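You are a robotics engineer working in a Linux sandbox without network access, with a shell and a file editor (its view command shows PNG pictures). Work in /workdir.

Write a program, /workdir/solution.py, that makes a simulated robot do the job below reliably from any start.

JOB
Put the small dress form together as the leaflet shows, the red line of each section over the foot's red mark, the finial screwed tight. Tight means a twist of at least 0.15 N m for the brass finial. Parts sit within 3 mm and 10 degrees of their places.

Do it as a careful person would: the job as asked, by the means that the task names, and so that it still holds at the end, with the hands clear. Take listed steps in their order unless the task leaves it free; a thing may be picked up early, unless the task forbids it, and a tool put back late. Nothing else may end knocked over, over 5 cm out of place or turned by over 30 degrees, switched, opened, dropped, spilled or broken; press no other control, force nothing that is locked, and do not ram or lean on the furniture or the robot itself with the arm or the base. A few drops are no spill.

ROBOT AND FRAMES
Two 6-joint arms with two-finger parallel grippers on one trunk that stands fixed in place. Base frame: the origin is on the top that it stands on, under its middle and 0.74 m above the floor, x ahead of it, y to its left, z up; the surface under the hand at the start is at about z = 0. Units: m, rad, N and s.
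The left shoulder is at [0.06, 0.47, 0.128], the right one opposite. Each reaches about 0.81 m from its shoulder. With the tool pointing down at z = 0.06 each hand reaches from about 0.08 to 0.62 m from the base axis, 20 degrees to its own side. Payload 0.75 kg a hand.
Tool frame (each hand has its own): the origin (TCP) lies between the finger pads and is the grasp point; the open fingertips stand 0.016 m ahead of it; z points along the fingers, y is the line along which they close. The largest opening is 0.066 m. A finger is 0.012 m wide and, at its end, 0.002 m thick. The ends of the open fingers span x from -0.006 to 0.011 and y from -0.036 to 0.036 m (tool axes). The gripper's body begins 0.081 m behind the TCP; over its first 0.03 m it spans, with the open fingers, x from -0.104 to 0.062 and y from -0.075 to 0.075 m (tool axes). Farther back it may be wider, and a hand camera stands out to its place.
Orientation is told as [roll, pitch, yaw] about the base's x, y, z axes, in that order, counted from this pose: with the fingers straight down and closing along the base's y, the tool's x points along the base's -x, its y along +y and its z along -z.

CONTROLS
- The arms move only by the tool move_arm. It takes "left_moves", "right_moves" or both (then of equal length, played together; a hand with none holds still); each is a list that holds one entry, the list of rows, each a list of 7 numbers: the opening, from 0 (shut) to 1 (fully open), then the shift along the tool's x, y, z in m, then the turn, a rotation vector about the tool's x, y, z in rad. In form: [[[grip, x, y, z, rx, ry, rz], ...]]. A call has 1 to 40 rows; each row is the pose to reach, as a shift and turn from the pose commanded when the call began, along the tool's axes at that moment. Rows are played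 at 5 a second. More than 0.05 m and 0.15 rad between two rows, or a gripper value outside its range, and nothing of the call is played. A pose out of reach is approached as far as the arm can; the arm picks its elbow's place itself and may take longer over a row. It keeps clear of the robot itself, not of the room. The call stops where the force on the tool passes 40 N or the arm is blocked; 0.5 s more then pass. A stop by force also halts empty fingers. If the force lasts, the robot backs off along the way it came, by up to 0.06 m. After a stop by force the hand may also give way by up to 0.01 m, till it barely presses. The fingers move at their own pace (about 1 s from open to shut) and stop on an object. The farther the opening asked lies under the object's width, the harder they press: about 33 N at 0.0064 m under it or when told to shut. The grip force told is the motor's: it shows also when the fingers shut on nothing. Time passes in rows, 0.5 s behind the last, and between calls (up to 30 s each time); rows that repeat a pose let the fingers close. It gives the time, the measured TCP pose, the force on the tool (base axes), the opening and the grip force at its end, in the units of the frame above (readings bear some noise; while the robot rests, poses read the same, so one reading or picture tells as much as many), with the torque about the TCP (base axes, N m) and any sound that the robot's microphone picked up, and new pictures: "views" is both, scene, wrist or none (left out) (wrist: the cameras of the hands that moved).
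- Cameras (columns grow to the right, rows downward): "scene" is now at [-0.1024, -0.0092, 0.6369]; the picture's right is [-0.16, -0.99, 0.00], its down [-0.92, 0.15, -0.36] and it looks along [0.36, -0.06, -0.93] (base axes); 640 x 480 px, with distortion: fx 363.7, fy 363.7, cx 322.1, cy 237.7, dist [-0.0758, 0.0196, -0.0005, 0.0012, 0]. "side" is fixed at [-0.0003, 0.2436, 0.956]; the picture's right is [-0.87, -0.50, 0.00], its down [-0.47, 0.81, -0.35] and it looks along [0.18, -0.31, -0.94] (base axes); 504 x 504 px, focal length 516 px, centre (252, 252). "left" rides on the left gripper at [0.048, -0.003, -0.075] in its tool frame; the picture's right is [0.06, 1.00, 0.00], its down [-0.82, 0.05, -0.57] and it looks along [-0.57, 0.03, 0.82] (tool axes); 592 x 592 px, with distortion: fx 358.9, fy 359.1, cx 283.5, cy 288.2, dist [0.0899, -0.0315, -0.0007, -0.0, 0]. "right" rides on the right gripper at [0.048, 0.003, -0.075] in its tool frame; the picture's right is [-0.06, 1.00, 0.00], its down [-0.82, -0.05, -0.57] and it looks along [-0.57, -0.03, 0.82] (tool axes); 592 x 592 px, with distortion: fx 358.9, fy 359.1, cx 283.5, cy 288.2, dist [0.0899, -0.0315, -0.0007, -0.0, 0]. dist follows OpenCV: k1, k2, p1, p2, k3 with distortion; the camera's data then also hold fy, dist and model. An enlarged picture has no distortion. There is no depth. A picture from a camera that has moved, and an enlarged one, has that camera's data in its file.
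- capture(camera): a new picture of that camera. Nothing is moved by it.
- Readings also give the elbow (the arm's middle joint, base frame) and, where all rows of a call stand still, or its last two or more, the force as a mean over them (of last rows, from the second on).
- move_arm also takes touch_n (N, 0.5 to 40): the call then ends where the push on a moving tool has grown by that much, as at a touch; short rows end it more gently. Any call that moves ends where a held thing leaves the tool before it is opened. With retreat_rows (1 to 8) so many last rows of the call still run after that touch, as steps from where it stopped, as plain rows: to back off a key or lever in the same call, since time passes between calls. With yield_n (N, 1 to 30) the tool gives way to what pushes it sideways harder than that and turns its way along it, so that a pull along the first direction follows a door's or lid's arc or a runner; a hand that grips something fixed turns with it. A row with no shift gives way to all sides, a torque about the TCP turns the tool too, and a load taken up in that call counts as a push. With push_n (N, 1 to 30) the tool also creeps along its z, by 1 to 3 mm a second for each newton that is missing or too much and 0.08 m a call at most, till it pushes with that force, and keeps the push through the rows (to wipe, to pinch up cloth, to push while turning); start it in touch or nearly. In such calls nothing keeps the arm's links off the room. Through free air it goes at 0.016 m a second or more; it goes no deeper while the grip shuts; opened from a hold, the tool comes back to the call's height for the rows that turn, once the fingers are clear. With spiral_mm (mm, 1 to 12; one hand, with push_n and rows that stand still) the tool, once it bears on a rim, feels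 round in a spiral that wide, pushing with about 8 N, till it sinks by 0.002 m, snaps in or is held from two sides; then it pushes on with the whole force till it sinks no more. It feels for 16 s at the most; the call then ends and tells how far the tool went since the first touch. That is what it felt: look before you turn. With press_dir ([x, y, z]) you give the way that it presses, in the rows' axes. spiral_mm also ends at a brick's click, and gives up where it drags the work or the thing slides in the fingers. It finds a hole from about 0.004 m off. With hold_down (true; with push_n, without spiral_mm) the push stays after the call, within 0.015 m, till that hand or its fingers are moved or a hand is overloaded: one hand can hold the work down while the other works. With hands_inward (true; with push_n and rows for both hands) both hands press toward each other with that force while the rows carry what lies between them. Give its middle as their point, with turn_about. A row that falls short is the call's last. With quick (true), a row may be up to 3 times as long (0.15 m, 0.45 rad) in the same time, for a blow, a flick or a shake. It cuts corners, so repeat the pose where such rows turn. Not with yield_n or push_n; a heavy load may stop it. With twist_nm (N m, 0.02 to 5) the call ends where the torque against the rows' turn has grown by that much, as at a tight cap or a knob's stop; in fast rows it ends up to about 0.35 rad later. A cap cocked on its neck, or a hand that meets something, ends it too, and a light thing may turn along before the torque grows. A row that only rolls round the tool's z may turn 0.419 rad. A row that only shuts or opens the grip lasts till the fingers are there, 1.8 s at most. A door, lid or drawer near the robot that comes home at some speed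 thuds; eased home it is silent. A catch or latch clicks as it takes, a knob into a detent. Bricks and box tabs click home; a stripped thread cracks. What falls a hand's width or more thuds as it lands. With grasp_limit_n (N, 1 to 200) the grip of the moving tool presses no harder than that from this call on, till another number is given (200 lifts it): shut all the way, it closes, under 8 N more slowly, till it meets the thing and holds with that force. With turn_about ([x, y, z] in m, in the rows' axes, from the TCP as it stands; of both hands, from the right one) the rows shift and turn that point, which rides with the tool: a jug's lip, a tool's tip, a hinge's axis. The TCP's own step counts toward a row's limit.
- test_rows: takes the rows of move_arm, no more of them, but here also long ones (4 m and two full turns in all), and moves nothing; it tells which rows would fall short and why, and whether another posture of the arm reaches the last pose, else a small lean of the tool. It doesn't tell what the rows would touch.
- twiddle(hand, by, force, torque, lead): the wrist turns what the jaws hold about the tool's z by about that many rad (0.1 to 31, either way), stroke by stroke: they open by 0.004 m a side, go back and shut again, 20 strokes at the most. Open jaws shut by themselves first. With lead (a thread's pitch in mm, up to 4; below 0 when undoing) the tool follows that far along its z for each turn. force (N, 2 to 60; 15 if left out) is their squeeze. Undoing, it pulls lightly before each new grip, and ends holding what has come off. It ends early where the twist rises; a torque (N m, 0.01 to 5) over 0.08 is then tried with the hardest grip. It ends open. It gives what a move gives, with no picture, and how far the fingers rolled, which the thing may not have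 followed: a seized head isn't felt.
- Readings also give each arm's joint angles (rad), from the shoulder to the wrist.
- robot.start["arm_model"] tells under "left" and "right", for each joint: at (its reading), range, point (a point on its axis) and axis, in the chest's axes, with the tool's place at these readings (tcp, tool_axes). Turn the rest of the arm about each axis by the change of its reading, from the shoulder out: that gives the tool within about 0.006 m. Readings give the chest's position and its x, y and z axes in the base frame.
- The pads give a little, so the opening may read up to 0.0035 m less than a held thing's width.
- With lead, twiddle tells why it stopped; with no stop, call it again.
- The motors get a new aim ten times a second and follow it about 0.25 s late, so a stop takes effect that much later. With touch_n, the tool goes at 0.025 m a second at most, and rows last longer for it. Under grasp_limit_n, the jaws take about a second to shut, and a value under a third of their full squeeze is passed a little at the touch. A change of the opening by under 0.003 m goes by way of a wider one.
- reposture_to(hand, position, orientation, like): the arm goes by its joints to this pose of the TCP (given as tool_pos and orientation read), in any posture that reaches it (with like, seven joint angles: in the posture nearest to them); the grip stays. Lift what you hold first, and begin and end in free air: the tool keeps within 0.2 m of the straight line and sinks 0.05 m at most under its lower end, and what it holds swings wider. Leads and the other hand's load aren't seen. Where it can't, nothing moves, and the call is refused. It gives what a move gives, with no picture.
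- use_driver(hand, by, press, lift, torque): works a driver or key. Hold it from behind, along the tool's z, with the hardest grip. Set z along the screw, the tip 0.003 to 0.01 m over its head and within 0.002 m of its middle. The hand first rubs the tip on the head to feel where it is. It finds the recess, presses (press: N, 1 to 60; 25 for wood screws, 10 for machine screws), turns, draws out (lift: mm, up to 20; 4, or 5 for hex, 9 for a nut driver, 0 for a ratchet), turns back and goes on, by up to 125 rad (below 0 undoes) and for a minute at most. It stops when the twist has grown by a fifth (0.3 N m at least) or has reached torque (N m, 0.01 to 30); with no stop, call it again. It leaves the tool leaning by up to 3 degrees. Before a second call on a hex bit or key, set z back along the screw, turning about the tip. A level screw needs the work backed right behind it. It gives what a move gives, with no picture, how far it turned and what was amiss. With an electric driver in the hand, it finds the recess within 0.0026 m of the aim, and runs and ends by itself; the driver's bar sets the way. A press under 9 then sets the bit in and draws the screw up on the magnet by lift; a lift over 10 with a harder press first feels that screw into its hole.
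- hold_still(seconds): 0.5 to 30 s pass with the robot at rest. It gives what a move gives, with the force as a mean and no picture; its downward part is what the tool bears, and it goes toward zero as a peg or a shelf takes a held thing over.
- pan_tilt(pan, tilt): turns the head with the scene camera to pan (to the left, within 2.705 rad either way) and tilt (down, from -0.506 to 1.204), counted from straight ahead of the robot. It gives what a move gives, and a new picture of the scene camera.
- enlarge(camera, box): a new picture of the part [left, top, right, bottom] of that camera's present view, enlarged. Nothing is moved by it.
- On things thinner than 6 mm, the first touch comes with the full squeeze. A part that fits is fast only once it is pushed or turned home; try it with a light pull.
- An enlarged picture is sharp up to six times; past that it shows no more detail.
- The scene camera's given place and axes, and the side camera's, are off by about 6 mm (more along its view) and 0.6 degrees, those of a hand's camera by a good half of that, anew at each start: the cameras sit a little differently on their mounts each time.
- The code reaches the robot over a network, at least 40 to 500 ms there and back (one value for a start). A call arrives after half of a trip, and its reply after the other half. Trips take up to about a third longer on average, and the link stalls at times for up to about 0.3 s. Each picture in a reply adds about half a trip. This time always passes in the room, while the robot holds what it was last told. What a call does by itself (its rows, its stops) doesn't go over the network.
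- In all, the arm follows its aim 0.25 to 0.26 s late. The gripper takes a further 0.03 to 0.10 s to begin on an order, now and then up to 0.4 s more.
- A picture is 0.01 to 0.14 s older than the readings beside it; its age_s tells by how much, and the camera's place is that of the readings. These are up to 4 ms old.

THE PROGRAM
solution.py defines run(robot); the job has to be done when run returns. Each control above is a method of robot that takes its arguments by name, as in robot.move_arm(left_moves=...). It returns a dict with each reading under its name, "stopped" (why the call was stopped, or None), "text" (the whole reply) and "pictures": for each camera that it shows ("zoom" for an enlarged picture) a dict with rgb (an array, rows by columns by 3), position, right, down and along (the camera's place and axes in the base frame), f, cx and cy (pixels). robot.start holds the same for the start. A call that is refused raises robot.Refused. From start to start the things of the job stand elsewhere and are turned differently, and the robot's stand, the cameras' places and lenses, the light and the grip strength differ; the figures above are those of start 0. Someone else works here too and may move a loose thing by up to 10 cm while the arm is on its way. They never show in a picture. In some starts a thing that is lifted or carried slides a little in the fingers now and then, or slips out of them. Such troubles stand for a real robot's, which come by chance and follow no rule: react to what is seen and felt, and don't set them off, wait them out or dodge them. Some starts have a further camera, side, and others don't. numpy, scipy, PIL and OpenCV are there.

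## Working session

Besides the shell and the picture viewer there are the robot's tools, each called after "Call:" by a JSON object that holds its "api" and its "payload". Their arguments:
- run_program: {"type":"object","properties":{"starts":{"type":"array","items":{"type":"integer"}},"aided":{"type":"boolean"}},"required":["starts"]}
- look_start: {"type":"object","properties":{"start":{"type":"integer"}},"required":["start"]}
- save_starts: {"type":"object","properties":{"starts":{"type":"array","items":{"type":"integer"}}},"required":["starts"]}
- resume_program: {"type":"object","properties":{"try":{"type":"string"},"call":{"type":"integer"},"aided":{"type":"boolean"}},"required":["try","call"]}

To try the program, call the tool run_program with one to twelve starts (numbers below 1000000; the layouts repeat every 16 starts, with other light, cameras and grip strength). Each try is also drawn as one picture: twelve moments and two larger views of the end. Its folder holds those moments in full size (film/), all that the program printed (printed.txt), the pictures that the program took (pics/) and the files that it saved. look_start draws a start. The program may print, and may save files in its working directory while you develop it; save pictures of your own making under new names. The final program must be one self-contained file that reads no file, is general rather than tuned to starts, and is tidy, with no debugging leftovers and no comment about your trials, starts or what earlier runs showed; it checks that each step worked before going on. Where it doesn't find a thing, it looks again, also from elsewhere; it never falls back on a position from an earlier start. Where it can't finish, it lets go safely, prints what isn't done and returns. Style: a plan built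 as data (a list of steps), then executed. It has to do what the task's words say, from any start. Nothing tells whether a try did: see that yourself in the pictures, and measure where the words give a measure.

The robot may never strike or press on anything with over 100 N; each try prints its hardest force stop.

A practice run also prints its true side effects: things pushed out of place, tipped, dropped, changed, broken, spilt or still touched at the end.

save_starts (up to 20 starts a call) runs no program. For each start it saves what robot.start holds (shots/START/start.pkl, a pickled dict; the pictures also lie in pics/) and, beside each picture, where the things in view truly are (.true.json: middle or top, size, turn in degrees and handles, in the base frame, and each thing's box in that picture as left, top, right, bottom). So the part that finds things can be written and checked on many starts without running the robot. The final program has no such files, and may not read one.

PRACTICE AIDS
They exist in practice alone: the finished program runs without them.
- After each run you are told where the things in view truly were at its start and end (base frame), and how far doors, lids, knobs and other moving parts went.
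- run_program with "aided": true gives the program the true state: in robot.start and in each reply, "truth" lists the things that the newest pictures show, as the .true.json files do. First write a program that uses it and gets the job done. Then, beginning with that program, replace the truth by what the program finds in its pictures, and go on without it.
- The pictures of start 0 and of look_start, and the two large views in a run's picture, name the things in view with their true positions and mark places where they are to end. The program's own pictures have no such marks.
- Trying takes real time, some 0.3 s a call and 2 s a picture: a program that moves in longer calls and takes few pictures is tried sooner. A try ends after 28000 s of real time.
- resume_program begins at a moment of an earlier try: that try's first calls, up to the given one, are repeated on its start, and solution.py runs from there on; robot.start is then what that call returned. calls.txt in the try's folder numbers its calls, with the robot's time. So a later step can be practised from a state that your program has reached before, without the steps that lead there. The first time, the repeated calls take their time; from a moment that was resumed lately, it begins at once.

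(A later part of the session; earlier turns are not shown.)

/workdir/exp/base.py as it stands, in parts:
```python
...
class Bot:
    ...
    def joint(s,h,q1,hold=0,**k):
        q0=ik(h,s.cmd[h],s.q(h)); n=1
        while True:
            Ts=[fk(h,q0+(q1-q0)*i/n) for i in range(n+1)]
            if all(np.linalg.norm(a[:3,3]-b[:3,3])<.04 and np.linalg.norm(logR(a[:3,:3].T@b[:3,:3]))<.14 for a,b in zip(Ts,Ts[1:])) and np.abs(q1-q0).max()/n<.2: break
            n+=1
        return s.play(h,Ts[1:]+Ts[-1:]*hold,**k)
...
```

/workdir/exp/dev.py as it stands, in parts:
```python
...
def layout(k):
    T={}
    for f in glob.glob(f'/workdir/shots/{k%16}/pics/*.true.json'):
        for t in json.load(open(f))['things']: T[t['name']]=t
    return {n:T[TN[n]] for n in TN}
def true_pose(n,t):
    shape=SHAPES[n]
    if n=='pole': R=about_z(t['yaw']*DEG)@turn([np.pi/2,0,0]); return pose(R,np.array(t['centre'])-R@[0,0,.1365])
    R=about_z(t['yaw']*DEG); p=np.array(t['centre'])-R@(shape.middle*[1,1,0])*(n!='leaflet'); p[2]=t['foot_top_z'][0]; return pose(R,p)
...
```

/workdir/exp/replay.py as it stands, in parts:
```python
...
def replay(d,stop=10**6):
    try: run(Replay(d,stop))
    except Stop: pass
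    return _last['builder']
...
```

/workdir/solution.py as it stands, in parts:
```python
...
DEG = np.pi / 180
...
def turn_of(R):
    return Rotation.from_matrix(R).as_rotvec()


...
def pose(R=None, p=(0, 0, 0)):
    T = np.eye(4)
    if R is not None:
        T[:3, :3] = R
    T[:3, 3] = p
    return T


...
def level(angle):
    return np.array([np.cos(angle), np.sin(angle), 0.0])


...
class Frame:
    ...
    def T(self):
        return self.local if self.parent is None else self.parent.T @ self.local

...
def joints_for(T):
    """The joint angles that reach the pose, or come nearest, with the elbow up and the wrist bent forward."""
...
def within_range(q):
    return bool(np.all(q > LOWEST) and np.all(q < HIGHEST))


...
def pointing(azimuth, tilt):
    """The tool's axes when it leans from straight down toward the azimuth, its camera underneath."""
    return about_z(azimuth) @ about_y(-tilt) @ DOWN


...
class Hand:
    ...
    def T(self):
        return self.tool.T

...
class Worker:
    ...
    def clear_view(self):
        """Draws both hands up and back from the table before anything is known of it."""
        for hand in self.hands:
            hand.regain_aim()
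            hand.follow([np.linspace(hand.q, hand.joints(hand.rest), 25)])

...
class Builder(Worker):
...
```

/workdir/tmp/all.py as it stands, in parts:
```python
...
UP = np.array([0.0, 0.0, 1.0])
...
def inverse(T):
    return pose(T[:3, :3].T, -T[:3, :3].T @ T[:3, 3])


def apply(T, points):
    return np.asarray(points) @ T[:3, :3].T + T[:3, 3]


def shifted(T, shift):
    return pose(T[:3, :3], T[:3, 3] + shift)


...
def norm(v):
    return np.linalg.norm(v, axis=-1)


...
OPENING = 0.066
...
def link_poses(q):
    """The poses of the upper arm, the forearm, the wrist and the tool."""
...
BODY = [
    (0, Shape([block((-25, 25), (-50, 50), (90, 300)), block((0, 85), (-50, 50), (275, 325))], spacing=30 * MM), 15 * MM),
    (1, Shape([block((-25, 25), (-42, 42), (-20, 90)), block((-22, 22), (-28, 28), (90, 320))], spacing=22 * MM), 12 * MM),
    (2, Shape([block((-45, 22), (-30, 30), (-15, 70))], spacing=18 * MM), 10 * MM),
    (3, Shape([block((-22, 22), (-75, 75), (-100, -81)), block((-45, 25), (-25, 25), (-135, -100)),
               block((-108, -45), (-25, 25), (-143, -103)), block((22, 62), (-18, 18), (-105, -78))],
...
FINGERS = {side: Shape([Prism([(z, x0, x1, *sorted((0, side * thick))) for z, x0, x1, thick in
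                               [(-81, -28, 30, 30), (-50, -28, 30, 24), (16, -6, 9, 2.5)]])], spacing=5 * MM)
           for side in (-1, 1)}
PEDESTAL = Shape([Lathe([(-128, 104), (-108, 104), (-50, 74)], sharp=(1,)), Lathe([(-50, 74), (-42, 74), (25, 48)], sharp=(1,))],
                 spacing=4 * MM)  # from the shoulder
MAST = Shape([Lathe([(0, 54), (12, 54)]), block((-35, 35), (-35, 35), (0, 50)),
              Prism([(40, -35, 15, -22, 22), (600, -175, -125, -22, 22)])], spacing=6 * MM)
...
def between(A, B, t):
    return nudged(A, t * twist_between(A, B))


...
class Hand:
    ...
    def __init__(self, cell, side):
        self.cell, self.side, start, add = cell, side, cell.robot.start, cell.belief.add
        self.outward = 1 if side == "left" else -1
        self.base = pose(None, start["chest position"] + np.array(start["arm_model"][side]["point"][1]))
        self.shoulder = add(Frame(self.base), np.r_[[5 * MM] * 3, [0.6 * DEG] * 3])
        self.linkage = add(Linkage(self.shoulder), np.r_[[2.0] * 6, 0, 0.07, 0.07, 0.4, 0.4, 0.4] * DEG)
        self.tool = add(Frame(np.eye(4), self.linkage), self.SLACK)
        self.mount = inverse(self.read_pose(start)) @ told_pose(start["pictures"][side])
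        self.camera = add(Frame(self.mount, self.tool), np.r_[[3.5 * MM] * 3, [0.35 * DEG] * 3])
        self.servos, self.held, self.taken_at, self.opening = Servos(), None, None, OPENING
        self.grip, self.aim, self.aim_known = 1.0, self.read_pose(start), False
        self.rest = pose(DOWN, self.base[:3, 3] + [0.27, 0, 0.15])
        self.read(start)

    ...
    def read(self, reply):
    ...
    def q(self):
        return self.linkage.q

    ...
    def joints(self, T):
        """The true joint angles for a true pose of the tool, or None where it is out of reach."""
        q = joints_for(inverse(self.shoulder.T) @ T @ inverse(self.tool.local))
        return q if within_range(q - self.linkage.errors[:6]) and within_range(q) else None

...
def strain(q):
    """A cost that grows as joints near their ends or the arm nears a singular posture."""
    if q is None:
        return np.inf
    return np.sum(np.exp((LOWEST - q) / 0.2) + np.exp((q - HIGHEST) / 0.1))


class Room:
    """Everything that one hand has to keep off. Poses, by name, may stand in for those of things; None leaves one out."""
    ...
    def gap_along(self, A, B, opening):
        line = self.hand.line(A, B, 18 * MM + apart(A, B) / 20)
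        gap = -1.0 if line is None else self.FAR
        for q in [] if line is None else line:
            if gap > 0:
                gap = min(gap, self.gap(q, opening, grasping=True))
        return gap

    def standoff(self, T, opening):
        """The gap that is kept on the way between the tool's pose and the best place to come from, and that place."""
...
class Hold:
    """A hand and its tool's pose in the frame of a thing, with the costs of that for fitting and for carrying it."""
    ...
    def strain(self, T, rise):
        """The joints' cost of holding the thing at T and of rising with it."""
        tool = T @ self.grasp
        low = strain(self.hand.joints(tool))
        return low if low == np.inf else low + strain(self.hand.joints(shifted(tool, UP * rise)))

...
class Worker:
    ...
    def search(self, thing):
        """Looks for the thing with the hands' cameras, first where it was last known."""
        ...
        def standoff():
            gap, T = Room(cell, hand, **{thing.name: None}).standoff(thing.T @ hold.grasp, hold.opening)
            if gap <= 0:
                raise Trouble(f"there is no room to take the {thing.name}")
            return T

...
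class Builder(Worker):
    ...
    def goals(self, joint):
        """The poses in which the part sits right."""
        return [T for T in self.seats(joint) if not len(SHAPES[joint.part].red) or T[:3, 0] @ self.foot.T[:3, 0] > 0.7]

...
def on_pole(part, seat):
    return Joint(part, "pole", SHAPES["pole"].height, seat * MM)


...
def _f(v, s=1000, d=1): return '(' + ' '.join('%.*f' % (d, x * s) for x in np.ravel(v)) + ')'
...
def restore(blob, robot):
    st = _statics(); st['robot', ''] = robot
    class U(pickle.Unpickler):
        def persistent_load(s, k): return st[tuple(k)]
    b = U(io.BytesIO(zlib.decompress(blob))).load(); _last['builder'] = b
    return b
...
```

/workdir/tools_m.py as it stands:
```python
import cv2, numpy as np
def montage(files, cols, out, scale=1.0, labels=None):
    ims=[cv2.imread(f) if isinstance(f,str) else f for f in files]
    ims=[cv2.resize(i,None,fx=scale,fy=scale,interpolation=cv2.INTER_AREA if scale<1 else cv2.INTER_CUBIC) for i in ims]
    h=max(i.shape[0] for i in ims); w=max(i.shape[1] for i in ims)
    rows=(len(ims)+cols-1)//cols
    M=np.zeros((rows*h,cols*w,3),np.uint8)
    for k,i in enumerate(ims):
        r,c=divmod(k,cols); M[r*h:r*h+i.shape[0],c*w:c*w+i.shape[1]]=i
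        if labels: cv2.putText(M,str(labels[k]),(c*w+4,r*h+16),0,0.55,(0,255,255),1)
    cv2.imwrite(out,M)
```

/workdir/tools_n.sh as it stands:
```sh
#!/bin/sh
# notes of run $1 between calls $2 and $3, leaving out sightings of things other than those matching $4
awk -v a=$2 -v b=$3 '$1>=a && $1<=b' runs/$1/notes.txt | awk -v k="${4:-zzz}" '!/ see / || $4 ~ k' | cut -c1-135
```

```bash
cd /workdir && export LC_ALL=C OMP_NUM_THREADS=1 && cat > exp/s1.py <<'EOF'
exec(open('exp/replay.py').read())
def load(n): return restore(base64.b64decode(open('tmp/snap_%s.b64'%n).read()),None)
for n,side in (('011_start11_209',1),('011_start16_314',0)):
    b=load(n); hand=b.hands[side]; thing=b.things['neck']; joint=on_pole('neck',233)
    print(n,hand.held, thing.parent is hand.tool)
    g=inverse(thing.local); print('grasp',_f(g[:3,3]),'angle',np.degrees(np.arccos(-g[2,2])),'width',hand.width)
    hold=Hold(hand,g,hand.width); room=Room(b.cell,hand)
    for goal in b.goals(joint):
        tool=goal@g; q=hand.joints(tool); q2=hand.joints(shifted(tool,UP*joint.rise))
        print(' strain',hold.strain(goal,joint.rise), None if q is None else q.round(2), None if q2 is None else q2.round(2))
        if q is not None: print('    along',room.gap_along(tool,shifted(tool,UP*joint.rise),hold.width),'standoff',room.standoff(tool,hold.opening)[0])
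EOF
python exp/s1.py; grep -n "choose neck" runs/011_start{11,16,18,22}/notes.txt | cut -c1-110; ./tools_n.sh 011_start11 200 209 neck
```

```text
011_start11_209 <__main__.Thing object at 0x7f1c1e742a50> True
grasp (0.8 0.2 19.0) angle 15.523720885719166 width 0.0254
 strain 0.10210234085300679 [ 1.3   0.17  1.26  0.02  1.44 -0.07] [ 1.3   0.23  0.97  0.02  1.67 -0.06]
    along -0.0016057445198855978 standoff 0.009388801262909967
 strain inf [ 1.2   0.42  0.88  0.28  1.87 -1.67] None
    along -1.0 standoff -1.7113433576416683e-05
 strain inf None None
 strain inf [ 1.43  0.39  0.94 -0.28  1.81  1.56] None
    along -1.0 standoff 0.000139266024935282
011_start16_314 <__main__.Thing object at 0x7f1c091fea30> True
grasp (0.1 -2.8 19.3) angle 44.68225035450002 width 0.0254
 strain 1.0456172883620958 [-1.7   0.5   0.92  0.79  1.8  -1.59] [-1.7   0.61  0.52  0.86  1.99 -1.37]
    along -0.000686680962170191 standoff 0.0006823202279221119
 strain inf None None
 strain inf [-1.14  0.69  0.59 -0.83  2.04  1.64] None
    along -1.0 standoff -0.48999999999999994
 strain 0.11476993314442249 [-1.36 -0.04  1.69 -0.18  0.72  0.25] [-1.36 -0.04  1.49 -0.15  0.91  0.21]
    along -0.000323097887003371 standoff 0.010866644534988078
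runs/011_start11/notes.txt:465:200  choose neck right angle 15 (1.0 0.3 19.5) direct
runs/011_start11/notes.txt:500:223  choose neck right angle 15 (-0.3 1.0 19.5) direct
runs/011_start11/notes.txt:534:245  choose neck right angle 15 (1.0 0.3 19.5) direct
runs/011_start11/notes.txt:567:266  choose neck right angle 15 (1.0 0.3 19.5) direct
runs/011_start11/notes.txt:601:288  choose neck right angle 15 (-0.3 1.0 19.5) direct
runs/011_start11/notes.txt:635:310  choose neck right angle 0 (0.0 0.0 17.7) (300 -160 0)
runs/011_start11/notes.txt:667:328  choose neck right angle 15 (0.3 -1.0 19.5) direct
runs/011_start11/notes.txt:701:350  choose neck right angle 15 (-0.3 1.0 19.5) direct
runs/011_start16/notes.txt:645:304  choose neck left angle 45 (0.0 -2.8 19.4) direct
runs/011_start16/notes.txt:682:328  choose neck left angle 45 (0.0 -2.8 19.4) direct
runs/011_start18/notes.txt:435:190  choose neck right angle 45 (1.4 2.4 19.4) direct
runs/011_start18/notes.txt:468:211  choose neck right angle 45 (1.4 2.4 19.4) direct
runs/011_start18/notes.txt:502:233  choose neck right angle 45 (2.4 -1.4 19.4) direct
runs/011_start18/notes.txt:535:254  choose neck right angle 45 (1.4 2.4 19.4) direct
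runs/011_start18/notes.txt:570:277  choose neck right angle 45 (1.4 2.4 19.4) direct
runs/011_start18/notes.txt:603:298  choose neck right angle 45 (1.4 2.4 19.4) direct
runs/011_start18/notes.txt:636:319  choose neck right angle 45 (1.4 2.4 19.4) direct
runs/011_start22/notes.txt:540:263  choose neck left angle 45 (0.0 2.8 19.4) direct
runs/011_start22/notes.txt:576:285  choose neck left angle 45 (2.8 -0.0 19.4) direct
runs/011_start22/notes.txt:612:307  choose neck left angle 45 (0.0 -2.8 19.4) direct
runs/011_start22/notes.txt:651:332  choose neck left angle 45 (0.0 2.8 19.4) direct
runs/011_start22/notes.txt:689:356  choose neck left angle 45 (2.8 -0.0 19.4) direct
runs/011_start22/notes.txt:726:379  choose neck left angle 45 (0.0 2.8 19.4) direct
runs/011_start22/notes.txt:763:402  choose neck left angle 45 (0.0 2.8 19.4) direct
200    see scene neck True 0.70 n43 d0.5 (-0.0 -0.0 -0.0)(0.0 0.0 0.0)
200 FETCH neck 629s
200  choose neck right angle 15 (1.0 0.3 19.5) direct
200 PICK  neck  631s
200 APPROACH  neck 631s
201   grip right 45.2 -> 45.0
202   move right 1 to (310 -202 72) err (0.5 0.3 -0.5)(0.1 0.0 -0.0) F (0 1 0)
203    see hand neck True 0.74 n135 d0.7 first 0.72 (-0.1 0.2 -0.1)(0.0 0.0 -0.2)
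204   move right 1 to (322 -208 21) err (-0.7 0.1 1.4)(0.1 -0.1 0.1) F (-2 -1 -1)
205   move right 1 to (324 -207 20) err (1.5 0.8 0.5)(0.1 -0.2 -0.2) F (1 1 -1)
206   move right 1 to (323 -208 19) err (-0.1 0.1 -0.1)(-0.2 -0.0 0.2) F (1 1 0)
207   grip right 0.0 -> 25.4
208   move right 1 to (324 -208 57) err (1.0 -0.1 -1.8)(-0.4 0.0 0.1) F (1 2 -0)
209    see hand neck True 0.72 n117 d1.9 first 0.72 (-0.4 0.1 0.4)(-0.2 0.5 -0.4)
209 SLIDE_ON right neck 655s
209 BRING_OVER right neck  655s
209 TROUBLE the neck can't be fitted as it is held
209 RECOVER 655s
209 PUT_BACK right 655s
```

```bash
cd /workdir && export LC_ALL=C OMP_NUM_THREADS=1 && grep -n "TROUBLE" runs/011_start20/notes.txt | head -8; cat > exp/s2.py <<'EOF'
exec(open('exp/replay.py').read())
L=pickle.load(open('runs/011_start20/log.pkl','rb'))
print([j['range'] for j in L['start']['arm_model']['left']['joints']] if 'joints' in L['start']['arm_model']['left'] else L['start']['arm_model']['left']['range'])
n=int(next(l for l in L['lines'] if 'held up' in l).split()[0])
print('\n'.join(l for l in L['lines'] if n-4<=int(l.split()[0])<=n and ' see ' not in l))
for i in range(n-3,n):
    nm,k,r=L['replies'][i]
    if nm=='move_arm': print(len(k['left_moves'][0]),np.round(k['left_moves'][0][-1],3),[l for l in r['text'].split('\n') if not l.startswith(('right','chest','head'))])
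print([ (s,layout(s)['foot']['yaw'],layout(s)['foot']['centre'][:2]) for s in range(16)])
EOF
python exp/s2.py; cat exp/kin.py | head -50
```

```text
337:151 TROUBLE the left hand is held up
339:151 TROUBLE the left hand has no free way
340:151 TROUBLE the left hand has no free way
341:151 TROUBLE the left hand has no free way
355:156 TROUBLE the left hand is held up
357:157 TROUBLE the left hand is held up
373:161 TROUBLE the left hand is held up
375:162 TROUBLE the left hand is held up
[[-3.05433, 3.05433], [-1.81514, 1.22173], [0.0, 0.0], [0.03491, 3.10669], [-3.05433, 3.05433], [-1.8326, 2.19911], [-3.05433, 3.05433]]
147 FETCH waist 467s
147  choose waist left angle -15 (-0.5 -0.8 23.9) (139 200 8)
147 PICK  waist  469s
147 APPROACH  waist 469s
148   grip left 65.7 -> 66.0
149   move left 1 to (61 305 85) err (-1.1 -0.6 0.5)(-0.3 0.2 -0.1) F (0 0 0)
151 TROUBLE the left hand is held up
151 RECOVER 480s
151 TROUBLE the left hand has no free way
151 TROUBLE the left hand has no free way
151 TROUBLE the left hand has no free way
151 FIT waist 487s
151 CHECK_TABLE 487s
34 [ 0.995  0.274 -0.181  0.187 -0.278  0.075  2.72 ] ['clock: 368.4', 'left_tool_pos: [0.0564, 0.2976, 0.0841]', 'left_orientation: [0.002, 0.243, -2.789]', 'left_ft_force: [0.4, 0.3, 0.2]', 'left_torque: [0.02, -0.02, 0.0]', 'left_grip_width: 0.066', 'left_finger_force: 0.1', 'left_joint angles: [1.824, -0.412, 0.0, 2.503, -0.216, 1.199, -0.871]', 'left_elbow: [0.076, 0.533, 0.427]', "left joints allow a turn about the tool's z of: [2.094, -3.84]"]
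11 [ 0.995  0.002 -0.001  0.056  0.001  0.002 -0.002] ['clock: 371.0', 'left_tool_pos: [0.0673, 0.3026, 0.046]', 'left_orientation: [-0.002, 0.248, -2.784]', 'left_ft_force: [-0.9, -0.8, 2.7]', 'left_torque: [0.1, -0.04, 0.0]', 'left_grip_width: 0.066', 'left_finger_force: 0.0', 'left_joint angles: [1.777, -0.335, 0.0, 2.597, -0.244, 1.028, -0.866]', 'left_elbow: [0.0689, 0.5108, 0.431]', "left hand out of reach, approached as far as the arm can: row 6 (row 6: the arm would meet the robot's body; short by 0.007 m and 0.0 rad)", "left joints allow a turn about the tool's z of: [0.349, 0.0]"]
[(0, -90.0, [0.134, -0.02]), (1, -91.0, [0.19, -0.076]), (2, -28.0, [0.238, 0.032]), (3, 107.0, [0.154, 0.011]), (4, 97.0, [0.166, -0.035]), (5, 104.0, [0.139, -0.035]), (6, 168.0, [0.155, 0.012]), (7, -91.0, [0.19, 0.004]), (8, -90.0, [0.188, -0.06]), (9, -92.0, [0.193, 0.003]), (10, -142.0, [0.26, -0.044]), (11, -117.0, [0.181, -0.022]), (12, 30.0, [0.241, -0.036]), (13, 26.0, [0.142, -0.014]), (14, -3.0, [0.238, -0.02]), (15, -113.0, [0.232, 0.035])]
# planner on the true layouts, without a robot
exec(open('exp/dev.py').read())
class Fake:
    class Refused(Exception): pass
    def __init__(s,k): s.start=pickle.load(open(f'shots/{k%16}/start.pkl','rb'))
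def teleport(h,T):
    h.linkage.read=h.joints(T); h.linkage.nudge(0)
def make(k):
    c=Cell(Fake(k)); L=layout(k)
    for n,t in c.things.items():
        c.belief.put(t,shifted(true_pose(n,L[n]),UP*(.006 if 3<L[n]['tilt']<30 else 0))); t.found=True
    c.rests=inverse(c.things['pole board'].T)@c.pole.T
    for h in c.hands: teleport(h,h.rest)
    return c
SEATS=dict(column=34,hip=70,waist=120,bust=162,neck=233,plate=253,finial=262)
def goals_of(c,n):
    if n=='pole': return [c.foot.T@pose(about_z(k*np.pi/2),UP*.01) for k in range(4)],.055
    ks=range(1 if n in('hip','waist','bust') else 4)
    return [c.pole.T@pose(about_z(k*np.pi/2),UP*SEATS[n]*MM) for k in ks],.2723-SEATS[n]*MM+(.012 if n=='finial' else .022)
def desc(h): return '%s a%d'%(h.hand.side[0],np.round(np.degrees(np.arccos(-h.grasp[2,2]))*np.sign(-h.grasp[2,0]+1e-9)))
if __name__=='__main__':
  for k in range(int(sys.argv[1]),int(sys.argv[2])):
    c=make(k); out=[]
    for n in ['pole',*SEATS]:
        if n=='finial':
            h=min(c.hands,key=lambda h:norm((h.base-c.pole.T)[:2,3])); d=(h.base-c.pole.T)[:3,3]*[1,1,0]; d=unit(d)*max(0,norm(d)-.45)
            for m in ['foot','pole',*SEATS][:-1]: c.belief.put(c.things[m],shifted(c.things[m].T,d))
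        t=c.things[n]; t0=time.time(); goals,rise=goals_of(c,n); s=n[:3]+':'
        try:
            for it in range(3):
                ch=Chooser(c,t); hold,S=ch.choose(goals,rise,n=='finial'); s+=desc(hold)+' '
                if S is None: break
                s+='>(%d,%d) '%tuple(S[:2,3]*1000); c.belief.put(t,S)
        except Trouble as e: s+='X'+str(e)[17:22]+' '
        c.belief.put(t,goals[0]); out.append(s+'%.0fs'%(time.time()-t0))
    print(k,' | '.join(out),flush=True)
```

```bash
cd /workdir && export LC_ALL=C OMP_NUM_THREADS=1 && cat > exp/x_keep.py <<'EOF'

def _run(robot):
    b = Builder(robot); b.clear_view(); hand = b.hands[0]; rng = np.random.default_rng(1); out = []
    while len(out) < 420:
        ped = len(out) < 280
        R = pointing(rng.uniform(-np.pi, np.pi), rng.uniform(-60, 100) * DEG)
        if ped: c, bear, rs, z = hand.base[:3, 3] * [1, 1, 0], rng.uniform(-130, -20) * DEG, np.linspace(0.32, 0.09, 39), rng.uniform(0.015, 0.1)
        else: c, bear, rs, z = np.zeros(3), rng.uniform(-10, 110) * DEG, np.linspace(0.22, 0.03, 39), rng.choice([0.03, 0.06, 0.15, 0.3])
        Ts = [pose(R, c + level(bear) * r + UP * z) for r in rs]
        qs = [joints_for(inverse(hand.base) @ T) for T in Ts]
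        n = next((i for i, q in enumerate(qs) if not within_range(q)), 39)
        if n < 16: continue
        Ts = Ts[:n]
        rows = [[1.0, *T[:3, 3].tolist(), *turn_of(T[:3, :3]).tolist()] for T in inverse(hand.aim) @ np.array(Ts)]
        try: r = robot.test_rows(left_moves=[rows]); out.append((ped, Ts, {k: v for k, v in r.items() if k != 'pictures'}))
        except robot.Refused as e: out.append((ped, Ts, {'text': 'REF ' + str(e)}))
    pickle.dump(out, open('keep.pkl', 'wb'))
    for o in out[:3]: print(o[2])
EOF
cat src/*.py exp/wrap.py exp/x_keep.py > solution.py
```

```text
(no output)
```

Call:
{"api": "run_program", "payload": {"starts": [1], "aided": true}}

```text
start 1: the program ran to its end; ended at 119 s after 424 calls; force stops 0; side effects: none; picture: runs/014_start1/film.png
truly, at the start (base frame, m): iron foot middle [0.19, -0.076, 0.02], turned -91.0 degrees; square pole middle [0.17, -0.336, 0.028], turned 94.0 degrees; wooden column middle [0.328, -0.132, 0.018], turned 52.0 degrees; hip section middle [0.345, 0.112, 0.031], turned -9.0 degrees; waist section middle [0.154, 0.091, 0.029], turned -9.0 degrees; bust section middle [0.074, 0.333, 0.036], turned -153.0 degrees; neck piece middle [0.11, -0.255, 0.018], turned 14.0 degrees; neck plate middle [0.24, 0.051, 0.005], turned -119.0 degrees; brass finial middle [0.074, -0.076, 0.015], turned 180.0 degrees; pink scarf middle [0.395, 0.408, 0.018], its own corners [[0.434, 0.383, 0.001], [0.495, 0.49, 0.001], [0.3, 0.501, 0.001], [0.266, 0.341, 0.001]], 37% lying open; yellow t-shirt middle [0.372, -0.544, 0.009], its own corners (two of the hem, then the upper outer ends) [[0.438, -0.423, 0.002], [0.431, -0.425, 0.016], [0.509, -0.525, 0.009], [0.518, -0.535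, 0.01]], the middle of its top edge [0.276, -0.447, 0.023], 32% lying open; dress form leaflet middle [0.528, -0.174, 0.133], turned -110.0 degrees; pole board middle [0.167, -0.276, 0.011], turned -86.0 degrees; section board middle [0.203, 0.171, 0.004], turned -97.0 degrees
truly, at the end (base frame, m): iron foot middle [0.19, -0.076, 0.02], turned -91.0 degrees; square pole middle [0.17, -0.336, 0.028], turned 94.0 degrees; wooden column middle [0.328, -0.132, 0.018], turned 52.0 degrees; hip section middle [0.345, 0.112, 0.031], turned -9.0 degrees; waist section middle [0.154, 0.091, 0.029], turned -9.0 degrees; bust section middle [0.074, 0.333, 0.036], turned -153.0 degrees; neck piece middle [0.11, -0.255, 0.018], turned 14.0 degrees; neck plate middle [0.24, 0.051, 0.005], turned -119.0 degrees; brass finial middle [0.074, -0.076, 0.015], turned 180.0 degrees; pink scarf middle [0.395, 0.408, 0.018], its own corners [[0.434, 0.383, 0.001], [0.495, 0.49, 0.001], [0.3, 0.501, 0.001], [0.266, 0.341, 0.001]], 37% lying open; yellow t-shirt middle [0.372, -0.544, 0.009], its own corners (two of the hem, then the upper outer ends) [[0.438, -0.423, 0.002], [0.431, -0.425, 0.016], [0.509, -0.525, 0.009], [0.518, -0.535, 0.01]], the middle of its top edge [0.276, -0.447, 0.023], 32% lying open; pole board middle [0.167, -0.276, 0.011], turned -86.0 degrees; dress form leaflet middle [0.528, -0.174, 0.133], turned -110.0 degrees; section board middle [0.203, 0.171, 0.004], turned -97.0 degrees
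t's body; short by 0.007 m and 0.0 rad; no clear posture reaches the last pose from here)", 'truth': [{'name': 'iron foot', 'centre': [0.19, -0.076, 0.02], 'size': [0.116, 0.116, 0.04], 'yaw': -91.0, 'tilt': 0, 'foot_top_z': [0.0, 0.04]}, {'name': 'square pole', 'centre': [0.17, -0.336, 0.028], 'size': [0.034, 0.034, 0.273], 'yaw': 94.0, 'tilt': 90, 'foot_top_z': [0.011, 0.045]}, {'name': 'wooden column', 'centre': [0.328, -0.132, 0.018], 'size': [0.032, 0.032, 0.036], 'yaw': 52.0, 'tilt': 0, 'foot_top_z': [0.0, 0.036]}, {'name': 'hip section', 'centre': [0.345, 0.112, 0.031], 'size': [0.086, 0.055, 0.05], 'yaw': -9.0, 'tilt': 9, 'foot_top_z': [0.0, 0.063]}, {'name': 'waist section', 'centre': [0.154, 0.091, 0.029], 'size': [0.07, 0.048, 0.042], 'yaw': -9.0, 'tilt': 0, 'foot_top_z': [0.008, 0.05]}, {'name': 'bust section', 'centre': [0.074, 0.333, 0.036], 'size': [0.091, 0.054, 0.071], 'yaw': -153.0, 'tilt': 0, 'foot_top_z': [0.0, 0.071]}, {'name': 'neck piece', 'centre': [0.11, -0.255, 0.018], 'size': [0.027, 0.026, 0.02], 'yaw': 14.0, 'tilt': 0, 'foot_top_z': [0.008, 0.028]}, {'name': 'neck plate', 'centre': [0.24, 0.051, 0.005], 'size': [0.032, 0.032, 0.009], 'yaw': -119.0, 'tilt': 0, 'foot_top_z': [0.0, 0.009]}, {'name': 'brass finial', 'centre': [0.074, -0.076, 0.015], 'size': [0.027, 0.027, 0.03], 'yaw': 180.0, 'tilt': 0, 'foot_top_z': [0.0, 0.03]}, {'name': 'pink scarf', 'centre': [0.395, 0.408, 0.018], 'corners': [[0.254, 0.316, 0.013], [0.483, 0.34, 0.002], [0.495, 0.49, 0.001], [0.317, 0.528, 0.001]], 'top_z': 0.068, 'own_corners': [[0.434, 0.383, 0.001], [0.495, 0.49, 0.001], [0.3, 0.501, 0.001], [0.266, 0.341, 0.001]], 'lies_open': 0.37}, {'name': 'yellow t-shirt', 'centre': [0.372, -0.544, 0.009], 'corners': [[0.272, -0.423, 0.002], [0.275, -0.642, 0.011], [0.474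, -0.628, 0.006], [0.438, -0.423, 0.002]], 'top_z': 0.026, 'own_corners': [[0.438, -0.423, 0.002], [0.431, -0.425, 0.016], [0.509, -0.525, 0.009], [0.518, -0.535, 0.01]], 'lies_open': 0.32, 'neck': [0.276, -0.447, 0.023]}, {'name': 'pole board', 'centre': [0.167, -0.276, 0.011], 'size': [0.17, 0.29, 0.022], 'yaw': -86.0, 'tilt': 0, 'foot_top_z': [0.0, 0.022]}, {'name': 'dress form leaflet', 'centre': [0.528, -0.174, 0.133], 'size': [0.42, 0.193, 0.265], 'yaw': -110.0, 'tilt': 0, 'foot_top_z': [0.0, 0.265]}, {'name': 'section board', 'centre': [0.203, 0.171, 0.004], 'size': [0.19, 0.27, 0.008], 'yaw': -97.0, 'tilt': 0, 'foot_top_z': [0.0, 0.008]}]}
calls 424 real 335s cpu 6s troubles 0
```

```bash
cd /workdir && export LC_ALL=C OMP_NUM_THREADS=1 && cat > exp/s3.py <<'EOF'
exec(open('exp/replay.py').read())
import re,collections
out=pickle.load(open('runs/014_start1/keep.pkl','rb'))
print(out[0][2].keys())
print(collections.Counter(re.sub(r'[-\d.]+','#',o[2]['text'])[:150] for o in out).most_common(6))
L=pickle.load(open('runs/014_start1/log.pkl','rb'))
base=pose(None,np.array(L['start']['chest position'])+np.array(L['start']['arm_model']['left']['point'][1]))
data=[]
for ped,Ts,r in out:
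    m=re.search(r'row (\d+): the arm would meet',r['text']); f=re.search(r'rows? (\d+)',r['text'])
    if m and int(f.group(1))>1: data.append((ped,Ts,int(f.group(1))-1))
    elif not f: data.append((ped,Ts,len(Ts)))
pickle.dump((base,data),open('tmp/keep.pkl','wb'))
trees={True:cKDTree(apply(base,PEDESTAL.cloud)),False:cKDTree(MAST.cloud)}
def pieces(T):
    q=joints_for(inverse(base)@T); links=[base@t for t in link_poses(q)]
    return [apply(links[l],s.cloud) for l,s,m in BODY]+[np.vstack([apply(links[3]@pose(None,(0,side*OPENING/2,0)),s.cloud) for side,s in FINGERS.items()])]
for P in (True,False):
    rows=[]
    for ped,Ts,n in data:
        if ped==P and n<len(Ts):
            d=[trees[P].query(X)[0].min() for X in pieces(Ts[n])]; d[0]=1 if P else d[0]; rows.append(d)
    rows=np.array(rows)*1000; k=rows.argmin(1)
    print('ped' if P else 'mast',len(rows))
    for j in range(5):
        if (k==j).any(): print(' piece',j,(k==j).sum(),np.percentile(rows[k==j,j],[0,10,50,90,100]).round(0))
EOF
python exp/s3.py
```

```text
dict_keys(['stopped', 'text', 'left hand would fall short', 'truth'])
[('every row is in reach', 52), ('left hand would fall short: row #, #, #, #, #, #, #, #, #, #, #, #, #, #, #, #, #, #, #, #, #, #, #, #, #, #, #, #, #, #, #, #, #, #, #, #, #, #, # (r', 42), ("left hand would fall short: row #, #, #, #, #, #, #, #, #, #, # (row #: the arm would meet the robot's body; short by # m and # rad; no clear posture ", 31), ("left hand would fall short: row #, #, #, #, #, #, #, #, #, #, #, # (row #: the arm would meet the robot's body; short by # m and # rad; no clear postu", 30), ("left hand would fall short: row #, #, #, #, #, #, #, #, #, # (row #: the arm would meet the robot's body; short by # m and # rad; no clear posture rea", 29), ("left hand would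 fall short: row #, #, #, #, #, #, #, #, # (row #: the arm would meet the robot's body; short by # m and # rad; no clear posture reache", 25)]
ped 213
 piece 2 4 [ 3.  5. 13. 16. 16.]
 piece 3 89 [ 0.  1. 17. 28. 33.]
 piece 4 120 [ 0.  4. 23. 33. 37.]
mast 83
 piece 1 2 [1. 2. 2. 2. 2.]
 piece 2 8 [1. 1. 1. 3. 4.]
 piece 3 29 [ 0.  1.  2. 10. 14.]
 piece 4 44 [ 1.  1.  6. 10. 13.]
```

```bash
cd /workdir && export LC_ALL=C OMP_NUM_THREADS=1 && cat > exp/s4.py <<'EOF'
exec(open('exp/replay.py').read())
base,data=pickle.load(open('tmp/keep.pkl','rb'))
def cloud(T):
    q=joints_for(inverse(base)@T); links=[base@t for t in link_poses(q)]
    return np.vstack([apply(links[l],s.cloud) for l,s,m in BODY[2:]]+[apply(links[3]@pose(None,(0,side*OPENING/2,0)),s.cloud) for side,s in FINGERS.items()])
im=np.full((620,1240,3),255,np.uint8)
tree=cKDTree(apply(base,PEDESTAL.cloud))
for ped,Ts,n in data:
    if ped and n<len(Ts):
        X=cloud(Ts[n-1]); x=X[tree.query(X)[0].argmin()]-base[:3,3]*[1,1,0]
        cv2.circle(im,(int(norm(x[:2])*3000),int(600-x[2]*3000)),2,(255,0,0),-1)
        cv2.circle(im,(int(920+x[0]*2000),int(150-x[1]*2000)),2,(255,0,0) if x[2]<0.04 else (0,160,0) if x[2]<0.08 else (0,0,255),-1)
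for x in apply(base,PEDESTAL.cloud)-base[:3,3]*[1,1,0]: cv2.circle(im,(int(norm(x[:2])*3000),int(600-x[2]*3000)),1,(0,0,0),-1)
cv2.circle(im,(920,150),208,(0,0,0),1)
for r in range(0,200,20): cv2.putText(im,str(r),(r*3,615),0,0.4,(0,0,0)); cv2.putText(im,str(r),(560,600-r*3),0,0.4,(0,0,0))
cv2.imwrite('tmp/keep.png',im)
EOF
python exp/s4.py
```

```text
(no output)
```

View /workdir/tmp/keep.png

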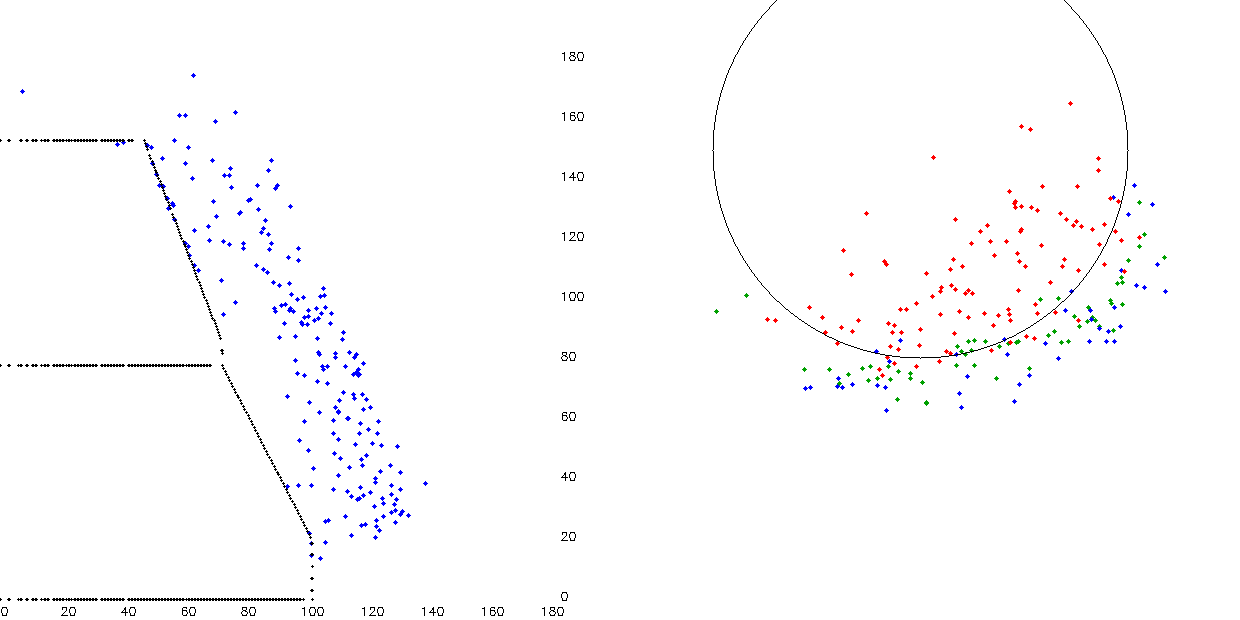

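```bash
cd /workdir && export LC_ALL=C OMP_NUM_THREADS=1 && cat > exp/s5.py <<'EOF'
exec(open('exp/replay.py').read())
from scipy.optimize import least_squares
base,data=pickle.load(open('tmp/keep.pkl','rb'))
def parts(T):
    q=joints_for(inverse(base)@T); links=[base@t for t in link_poses(q)]
    return [apply(links[l],s.cloud) for l,s,m in BODY[2:]]+[np.vstack([apply(links[3]@pose(None,(0,side*OPENING/2,0)),s.cloud) for side,s in FINGERS.items()])]
C=[];O=[]
for ped,Ts,n in data:
    if ped and n<len(Ts):
        T=between(Ts[n-1],Ts[n],0.5); C.append([(X-base[:3,3]*[1,1,0])*1000 for X in parts(T)]); O.append(T)
def sd(X,p):
    x,y,z=X.T
    a=np.maximum(abs(x),abs(y))-p[0]+p[1]*np.maximum(z-20,0); d=(abs(x)+abs(y))*0.7071-p[2]+p[3]*np.maximum(z-20,0)
    low=np.maximum(np.maximum(a,d)/np.hypot(1,p[1]),z-p[4]); up=np.maximum(np.hypot(x,y)-p[5],z-p[6])
    return np.minimum(low,up)
def res(p): return np.array([min(sd(X,p).min()+m for X,m in zip(c,(0,p[7],0))) for c in C])
best=None
for h in (90,110,140):
    r=least_squares(res,[115,0.3,135,0.4,h,70,170,0],loss='soft_l1',f_scale=3,diff_step=0.02)
    print(r.x.round(2),np.percentile(res(r.x),[0,5,25,50,75,95,100]).round(0))
    if best is None or r.cost<best.cost: best=r
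e=res(best.x)
for i in list(np.argsort(e)[:8])+list(np.argsort(e)[-8:]):
    k=np.argmin([sd(X,best.x).min() for X in C[i]]); X=C[i][k]; x=X[sd(X,best.x).argmin()]
    print('%.0f'%e[i],k,x.round(),'tool',(apply(inverse(O[i]),x/1000+base[:3,3]*[1,1,0])*1000).round())
EOF
python exp/s5.py
```

```text
[102.37   0.   112.35   0.06  88.27  60.31 123.92   5.32] [-18.  -9.  -3.  -0.   3.   8.  14.]
[ 96.87  -0.08 113.41   0.08  88.15  15.25 420.41   1.83] [-16.  -8.  -4.  -0.   3.   8.  22.]
[ 77.66  -0.46 102.65  -0.11  84.09  47.6    5.04  -0.66] [-15.  -7.  -3.  -0.   2.   8.  28.]
-15 1 [ 58. -73.  68.] tool [  62.   18. -105.]
-13 1 [ 51. -83.  72.] tool [ 62. -18. -98.]
-10 0 [ 49. -88.  71.] tool [  52.  -16. -147.]
-10 1 [ 68. -72.  75.] tool [-108.   25. -143.]
-9 0 [ 44. -90.  69.] tool [  52.  -15. -147.]
-9 2 [ 28. -93.  74.] tool [17. 43. -8.]
-9 2 [ 28. -93.  75.] tool [  8. -33.  16.]
-9 1 [ 44. -94.  76.] tool [ 22.  67. -94.]
10 2 [  -5. -109.   64.] tool [  9. -33.  16.]
10 2 [  -2. -122.   93.] tool [-10.  33.   3.]
10 1 [ 71. -86.  95.] tool [-108.  -25. -103.]
13 2 [111. -64.  97.] tool [-28.  33. -59.]
19 2 [102. -31.  27.] tool [ 9. 36. 16.]
22 2 [ -43. -141.  106.] tool [-28.  41. -63.]
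22 1 [ 22. -69. 107.] tool [-108.  -18. -103.]
28 2 [ -79. -124.  110.] tool [-24.  33. -37.]
```

```bash
cd /workdir && export LC_ALL=C OMP_NUM_THREADS=1 && grep -n "left the tool\|slipped\|SOUND" runs/0{08,09,10,11}*/notes.txt | cut -c1-200 | head -20; grep -h "see hand .* first" runs/011*/notes.txt | awk '$7+0>0 && $6-$10>0.08' | head; cat > exp/s6.py <<'EOF'
exec(open('exp/dev.py').read())
for k in range(16):
    L=layout(k); print(k,' '.join('%s(%d,%d)%s'%(n[:3],L[n]['centre'][0]*1000,L[n]['centre'][1]*1000,'T%d'%L[n]['tilt'] if L[n]['tilt']>2 and n!='pole' else '') for n in ['foot','pole','column','hip','waist','bust','neck','plate','finial']))
L=layout(5); print(L['bust'],L['section board']); print(true_pose('bust',L['bust']).round(3))
EOF
python exp/s6.py
```

```text
runs/009_start11/notes.txt:269:103 move_arm STOPPED stopped in row 12 (right hand): the held thing left the tool; the commanded pose is now the measured one
runs/009_start11/notes.txt:270:103 TROUBLE the right hand was stopped in row 12 (right hand): the held thing left the tool; the commanded pose is now the measured one
runs/009_start11/notes.txt:302:<run_path>.Trouble: the right hand was stopped in row 12 (right hand): the held thing left the tool; the commanded pose is now the measured one
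0 foo(134,-20) pol(156,-290) col(215,-165) hip(-14,185) wai(300,-67) bus(201,109)T11 nec(103,79) pla(352,184) fin(78,-117)
1 foo(190,-76) pol(170,-336) col(328,-132) hip(345,112)T9 wai(154,91) bus(74,333) nec(110,-255) pla(240,51) fin(74,-76)
2 foo(238,32) pol(178,-317) col(207,-88) hip(331,232)T8 wai(-8,312) bus(4,183) nec(288,-262) pla(183,366) fin(89,-90)
3 foo(154,11) pol(181,-321) col(65,-173) hip(332,197)T7 wai(-3,151) bus(223,193) nec(288,-73) pla(98,291) fin(297,-226)
4 foo(166,-35) pol(134,-283) col(177,-193) hip(226,153) wai(78,308) bus(263,263) nec(316,64) pla(-19,313) fin(119,-140)
5 foo(139,-35) pol(195,-315) col(175,-216) hip(288,210) wai(50,207) bus(190,118)T89 nec(250,-106) pla(-2,343) fin(108,118)
6 foo(155,12) pol(184,-249) col(113,-146) hip(215,297) wai(76,143) bus(24,230) nec(323,97) pla(341,163) fin(231,-104)
7 foo(190,4) pol(176,-299) col(206,-98) hip(88,298) wai(79,141) bus(301,58) nec(165,96) pla(-6,195) fin(291,-29)
8 foo(188,-60) pol(124,-331) col(277,-51) hip(71,330) wai(27,170) bus(197,211) nec(232,34) pla(179,81) fin(16,-109)
9 foo(193,3) pol(155,-239) col(179,112) hip(50,303) wai(91,188)T11 bus(225,287) nec(189,-304) pla(331,219) fin(155,-62)T139
10 foo(260,-44) pol(117,-286) col(118,63) hip(167,177) wai(8,185)T10 bus(157,299) nec(164,-349) pla(249,91) fin(69,-237)
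11 foo(181,-22) pol(156,-340) col(16,-184)T21 hip(312,-36) wai(26,123) bus(155,152) nec(323,-208) pla(297,227) fin(170,-137)
12 foo(241,-36) pol(156,-340) col(220,-219) hip(340,142) wai(102,132) bus(136,281)T13 nec(289,-210) pla(100,14) fin(308,-161)
13 foo(142,-14) pol(202,-316) col(334,-108) hip(192,313) wai(104,119)T13 bus(300,65) nec(126,-228) pla(47,348) fin(226,94)
14 foo(238,-20) pol(144,-302) col(277,-127) hip(300,271) wai(93,140) bus(160,246) nec(332,-193) pla(21,322)T18 fin(141,-166)
15 foo(232,35) pol(123,-308) col(212,-128) hip(251,200)T10 wai(-6,241) bus(182,298) nec(244,-76) pla(96,287) fin(71,-87)
{'name': 'bust section', 'centre': [0.19, 0.118, 0.035], 'size': [0.091, 0.054, 0.071], 'yaw': -23.0, 'tilt': 89, 'foot_top_z': [0.007, 0.063]} {'name': 'section board', 'centre': [0.164, 0.206, 0.004], 'size': [0.19, 0.27, 0.008], 'yaw': -94.0, 'tilt': 0, 'foot_top_z': [0.0, 0.008], 'box': [336, -25, 461, 40]}
[[ 0.921  0.391  0.     0.192]
 [-0.391  0.921  0.     0.122]
 [ 0.     0.     1.     0.007]
 [ 0.     0.     0.     1.   ]]grep: runs/008*/notes.txt: No such file or directory
```

```bash
cd /workdir && for r in 22 23 26; do echo == $r; ./tools_n.sh 011_start$r 0 20 zzz | grep -A0 "cand\|find" | grep "plate\|column" | head -8; done; ls shots/5/pics 2>/dev/null || ls shots/5
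```

```text
== 22
 11    cand plate 0.83
 12    cand plate 0.87
 12   find plate True (336 164 23) tilt 1
 12    cand column 0.85
 13    cand column 0.14
 13   find column False (0 0 18) tilt 0
== 23
 11    cand plate 0.79
 12    cand plate 0.58
 12   find plate True (214 -95 20) tilt 22
 12    cand column 0.66
 13    cand column 0.54
 13   find column True (-7 203 -15) tilt 2
== 26
 11    cand plate 0.77
 12    cand plate 0.72
 12   find plate True (119 63 35) tilt 16
 12    cand column 0.57
 13    cand column 0.33
 13   find column False (0 0 18) tilt 0
000_left.json
000_left.png
000_left.true.json
000_right.json
000_right.png
000_right.true.json
000_scene.json
000_scene.png
000_scene.true.json
000_side.json
000_side.png
000_side.true.json
```

```bash
cd /workdir && export LC_ALL=C OMP_NUM_THREADS=1 && ./tools_n.sh 009_start11 95 104 column | cut -c1-120; python - <<'EOF'
import cv2,glob,numpy as np
ims=[]
for r in (22,23,26):
    fs=sorted(glob.glob(f'/workdir/runs/011_start{r}/pics/*.png')); 
    for f in fs:
        if f.split('/')[-1].startswith(('012','013')): ims.append(cv2.resize(cv2.imread(f),(420,315)))
print(len(ims))
cv2.imwrite('/workdir/tmp/a.png',np.vstack([np.hstack(ims[0::2]),np.hstack(ims[1::2])]))
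EOF
```

```text
 95   move right 1 to (30 -158 51) err (0.3 0.7 -0.0)(-0.1 -0.2 -0.3) F (0 -2 0)
 96   move right 1 to (74 -158 21) err (-1.4 1.3 0.3)(0.3 -0.0 -0.0) F (-1 2 -0)
 97   move right 1 to (75 -160 19) err (0.3 -0.7 -1.0)(-0.0 -0.1 -0.1) F (-1 -0 -1)
 98   move right 1 to (75 -159 20) err (-0.2 0.2 -0.5)(-0.2 0.0 -0.1) F (-1 0 -0)
 99   grip right 0.0 -> 30.3
100   move right 1 to (74 -160 58) err (-0.9 -1.0 -2.0)(-0.4 0.1 -0.1) F (-1 2 -1)
100 CHECK_HOLD right 342s
101    see hand column True 0.68 n143 d1.9 (0.5 0.2 -0.5)(-0.6 0.4 0.0)
101 SLIDE_ON right column 343s
101 BRING_OVER right column 343s
103 move_arm STOPPED stopped in row 12 (right hand): the held thing left the tool; the commanded pose is now the measure
103 TROUBLE the right hand was stopped in row 12 (right hand): the held thing left the tool; the commanded pose is now t
103 Traceback (most recent call last):
6
```

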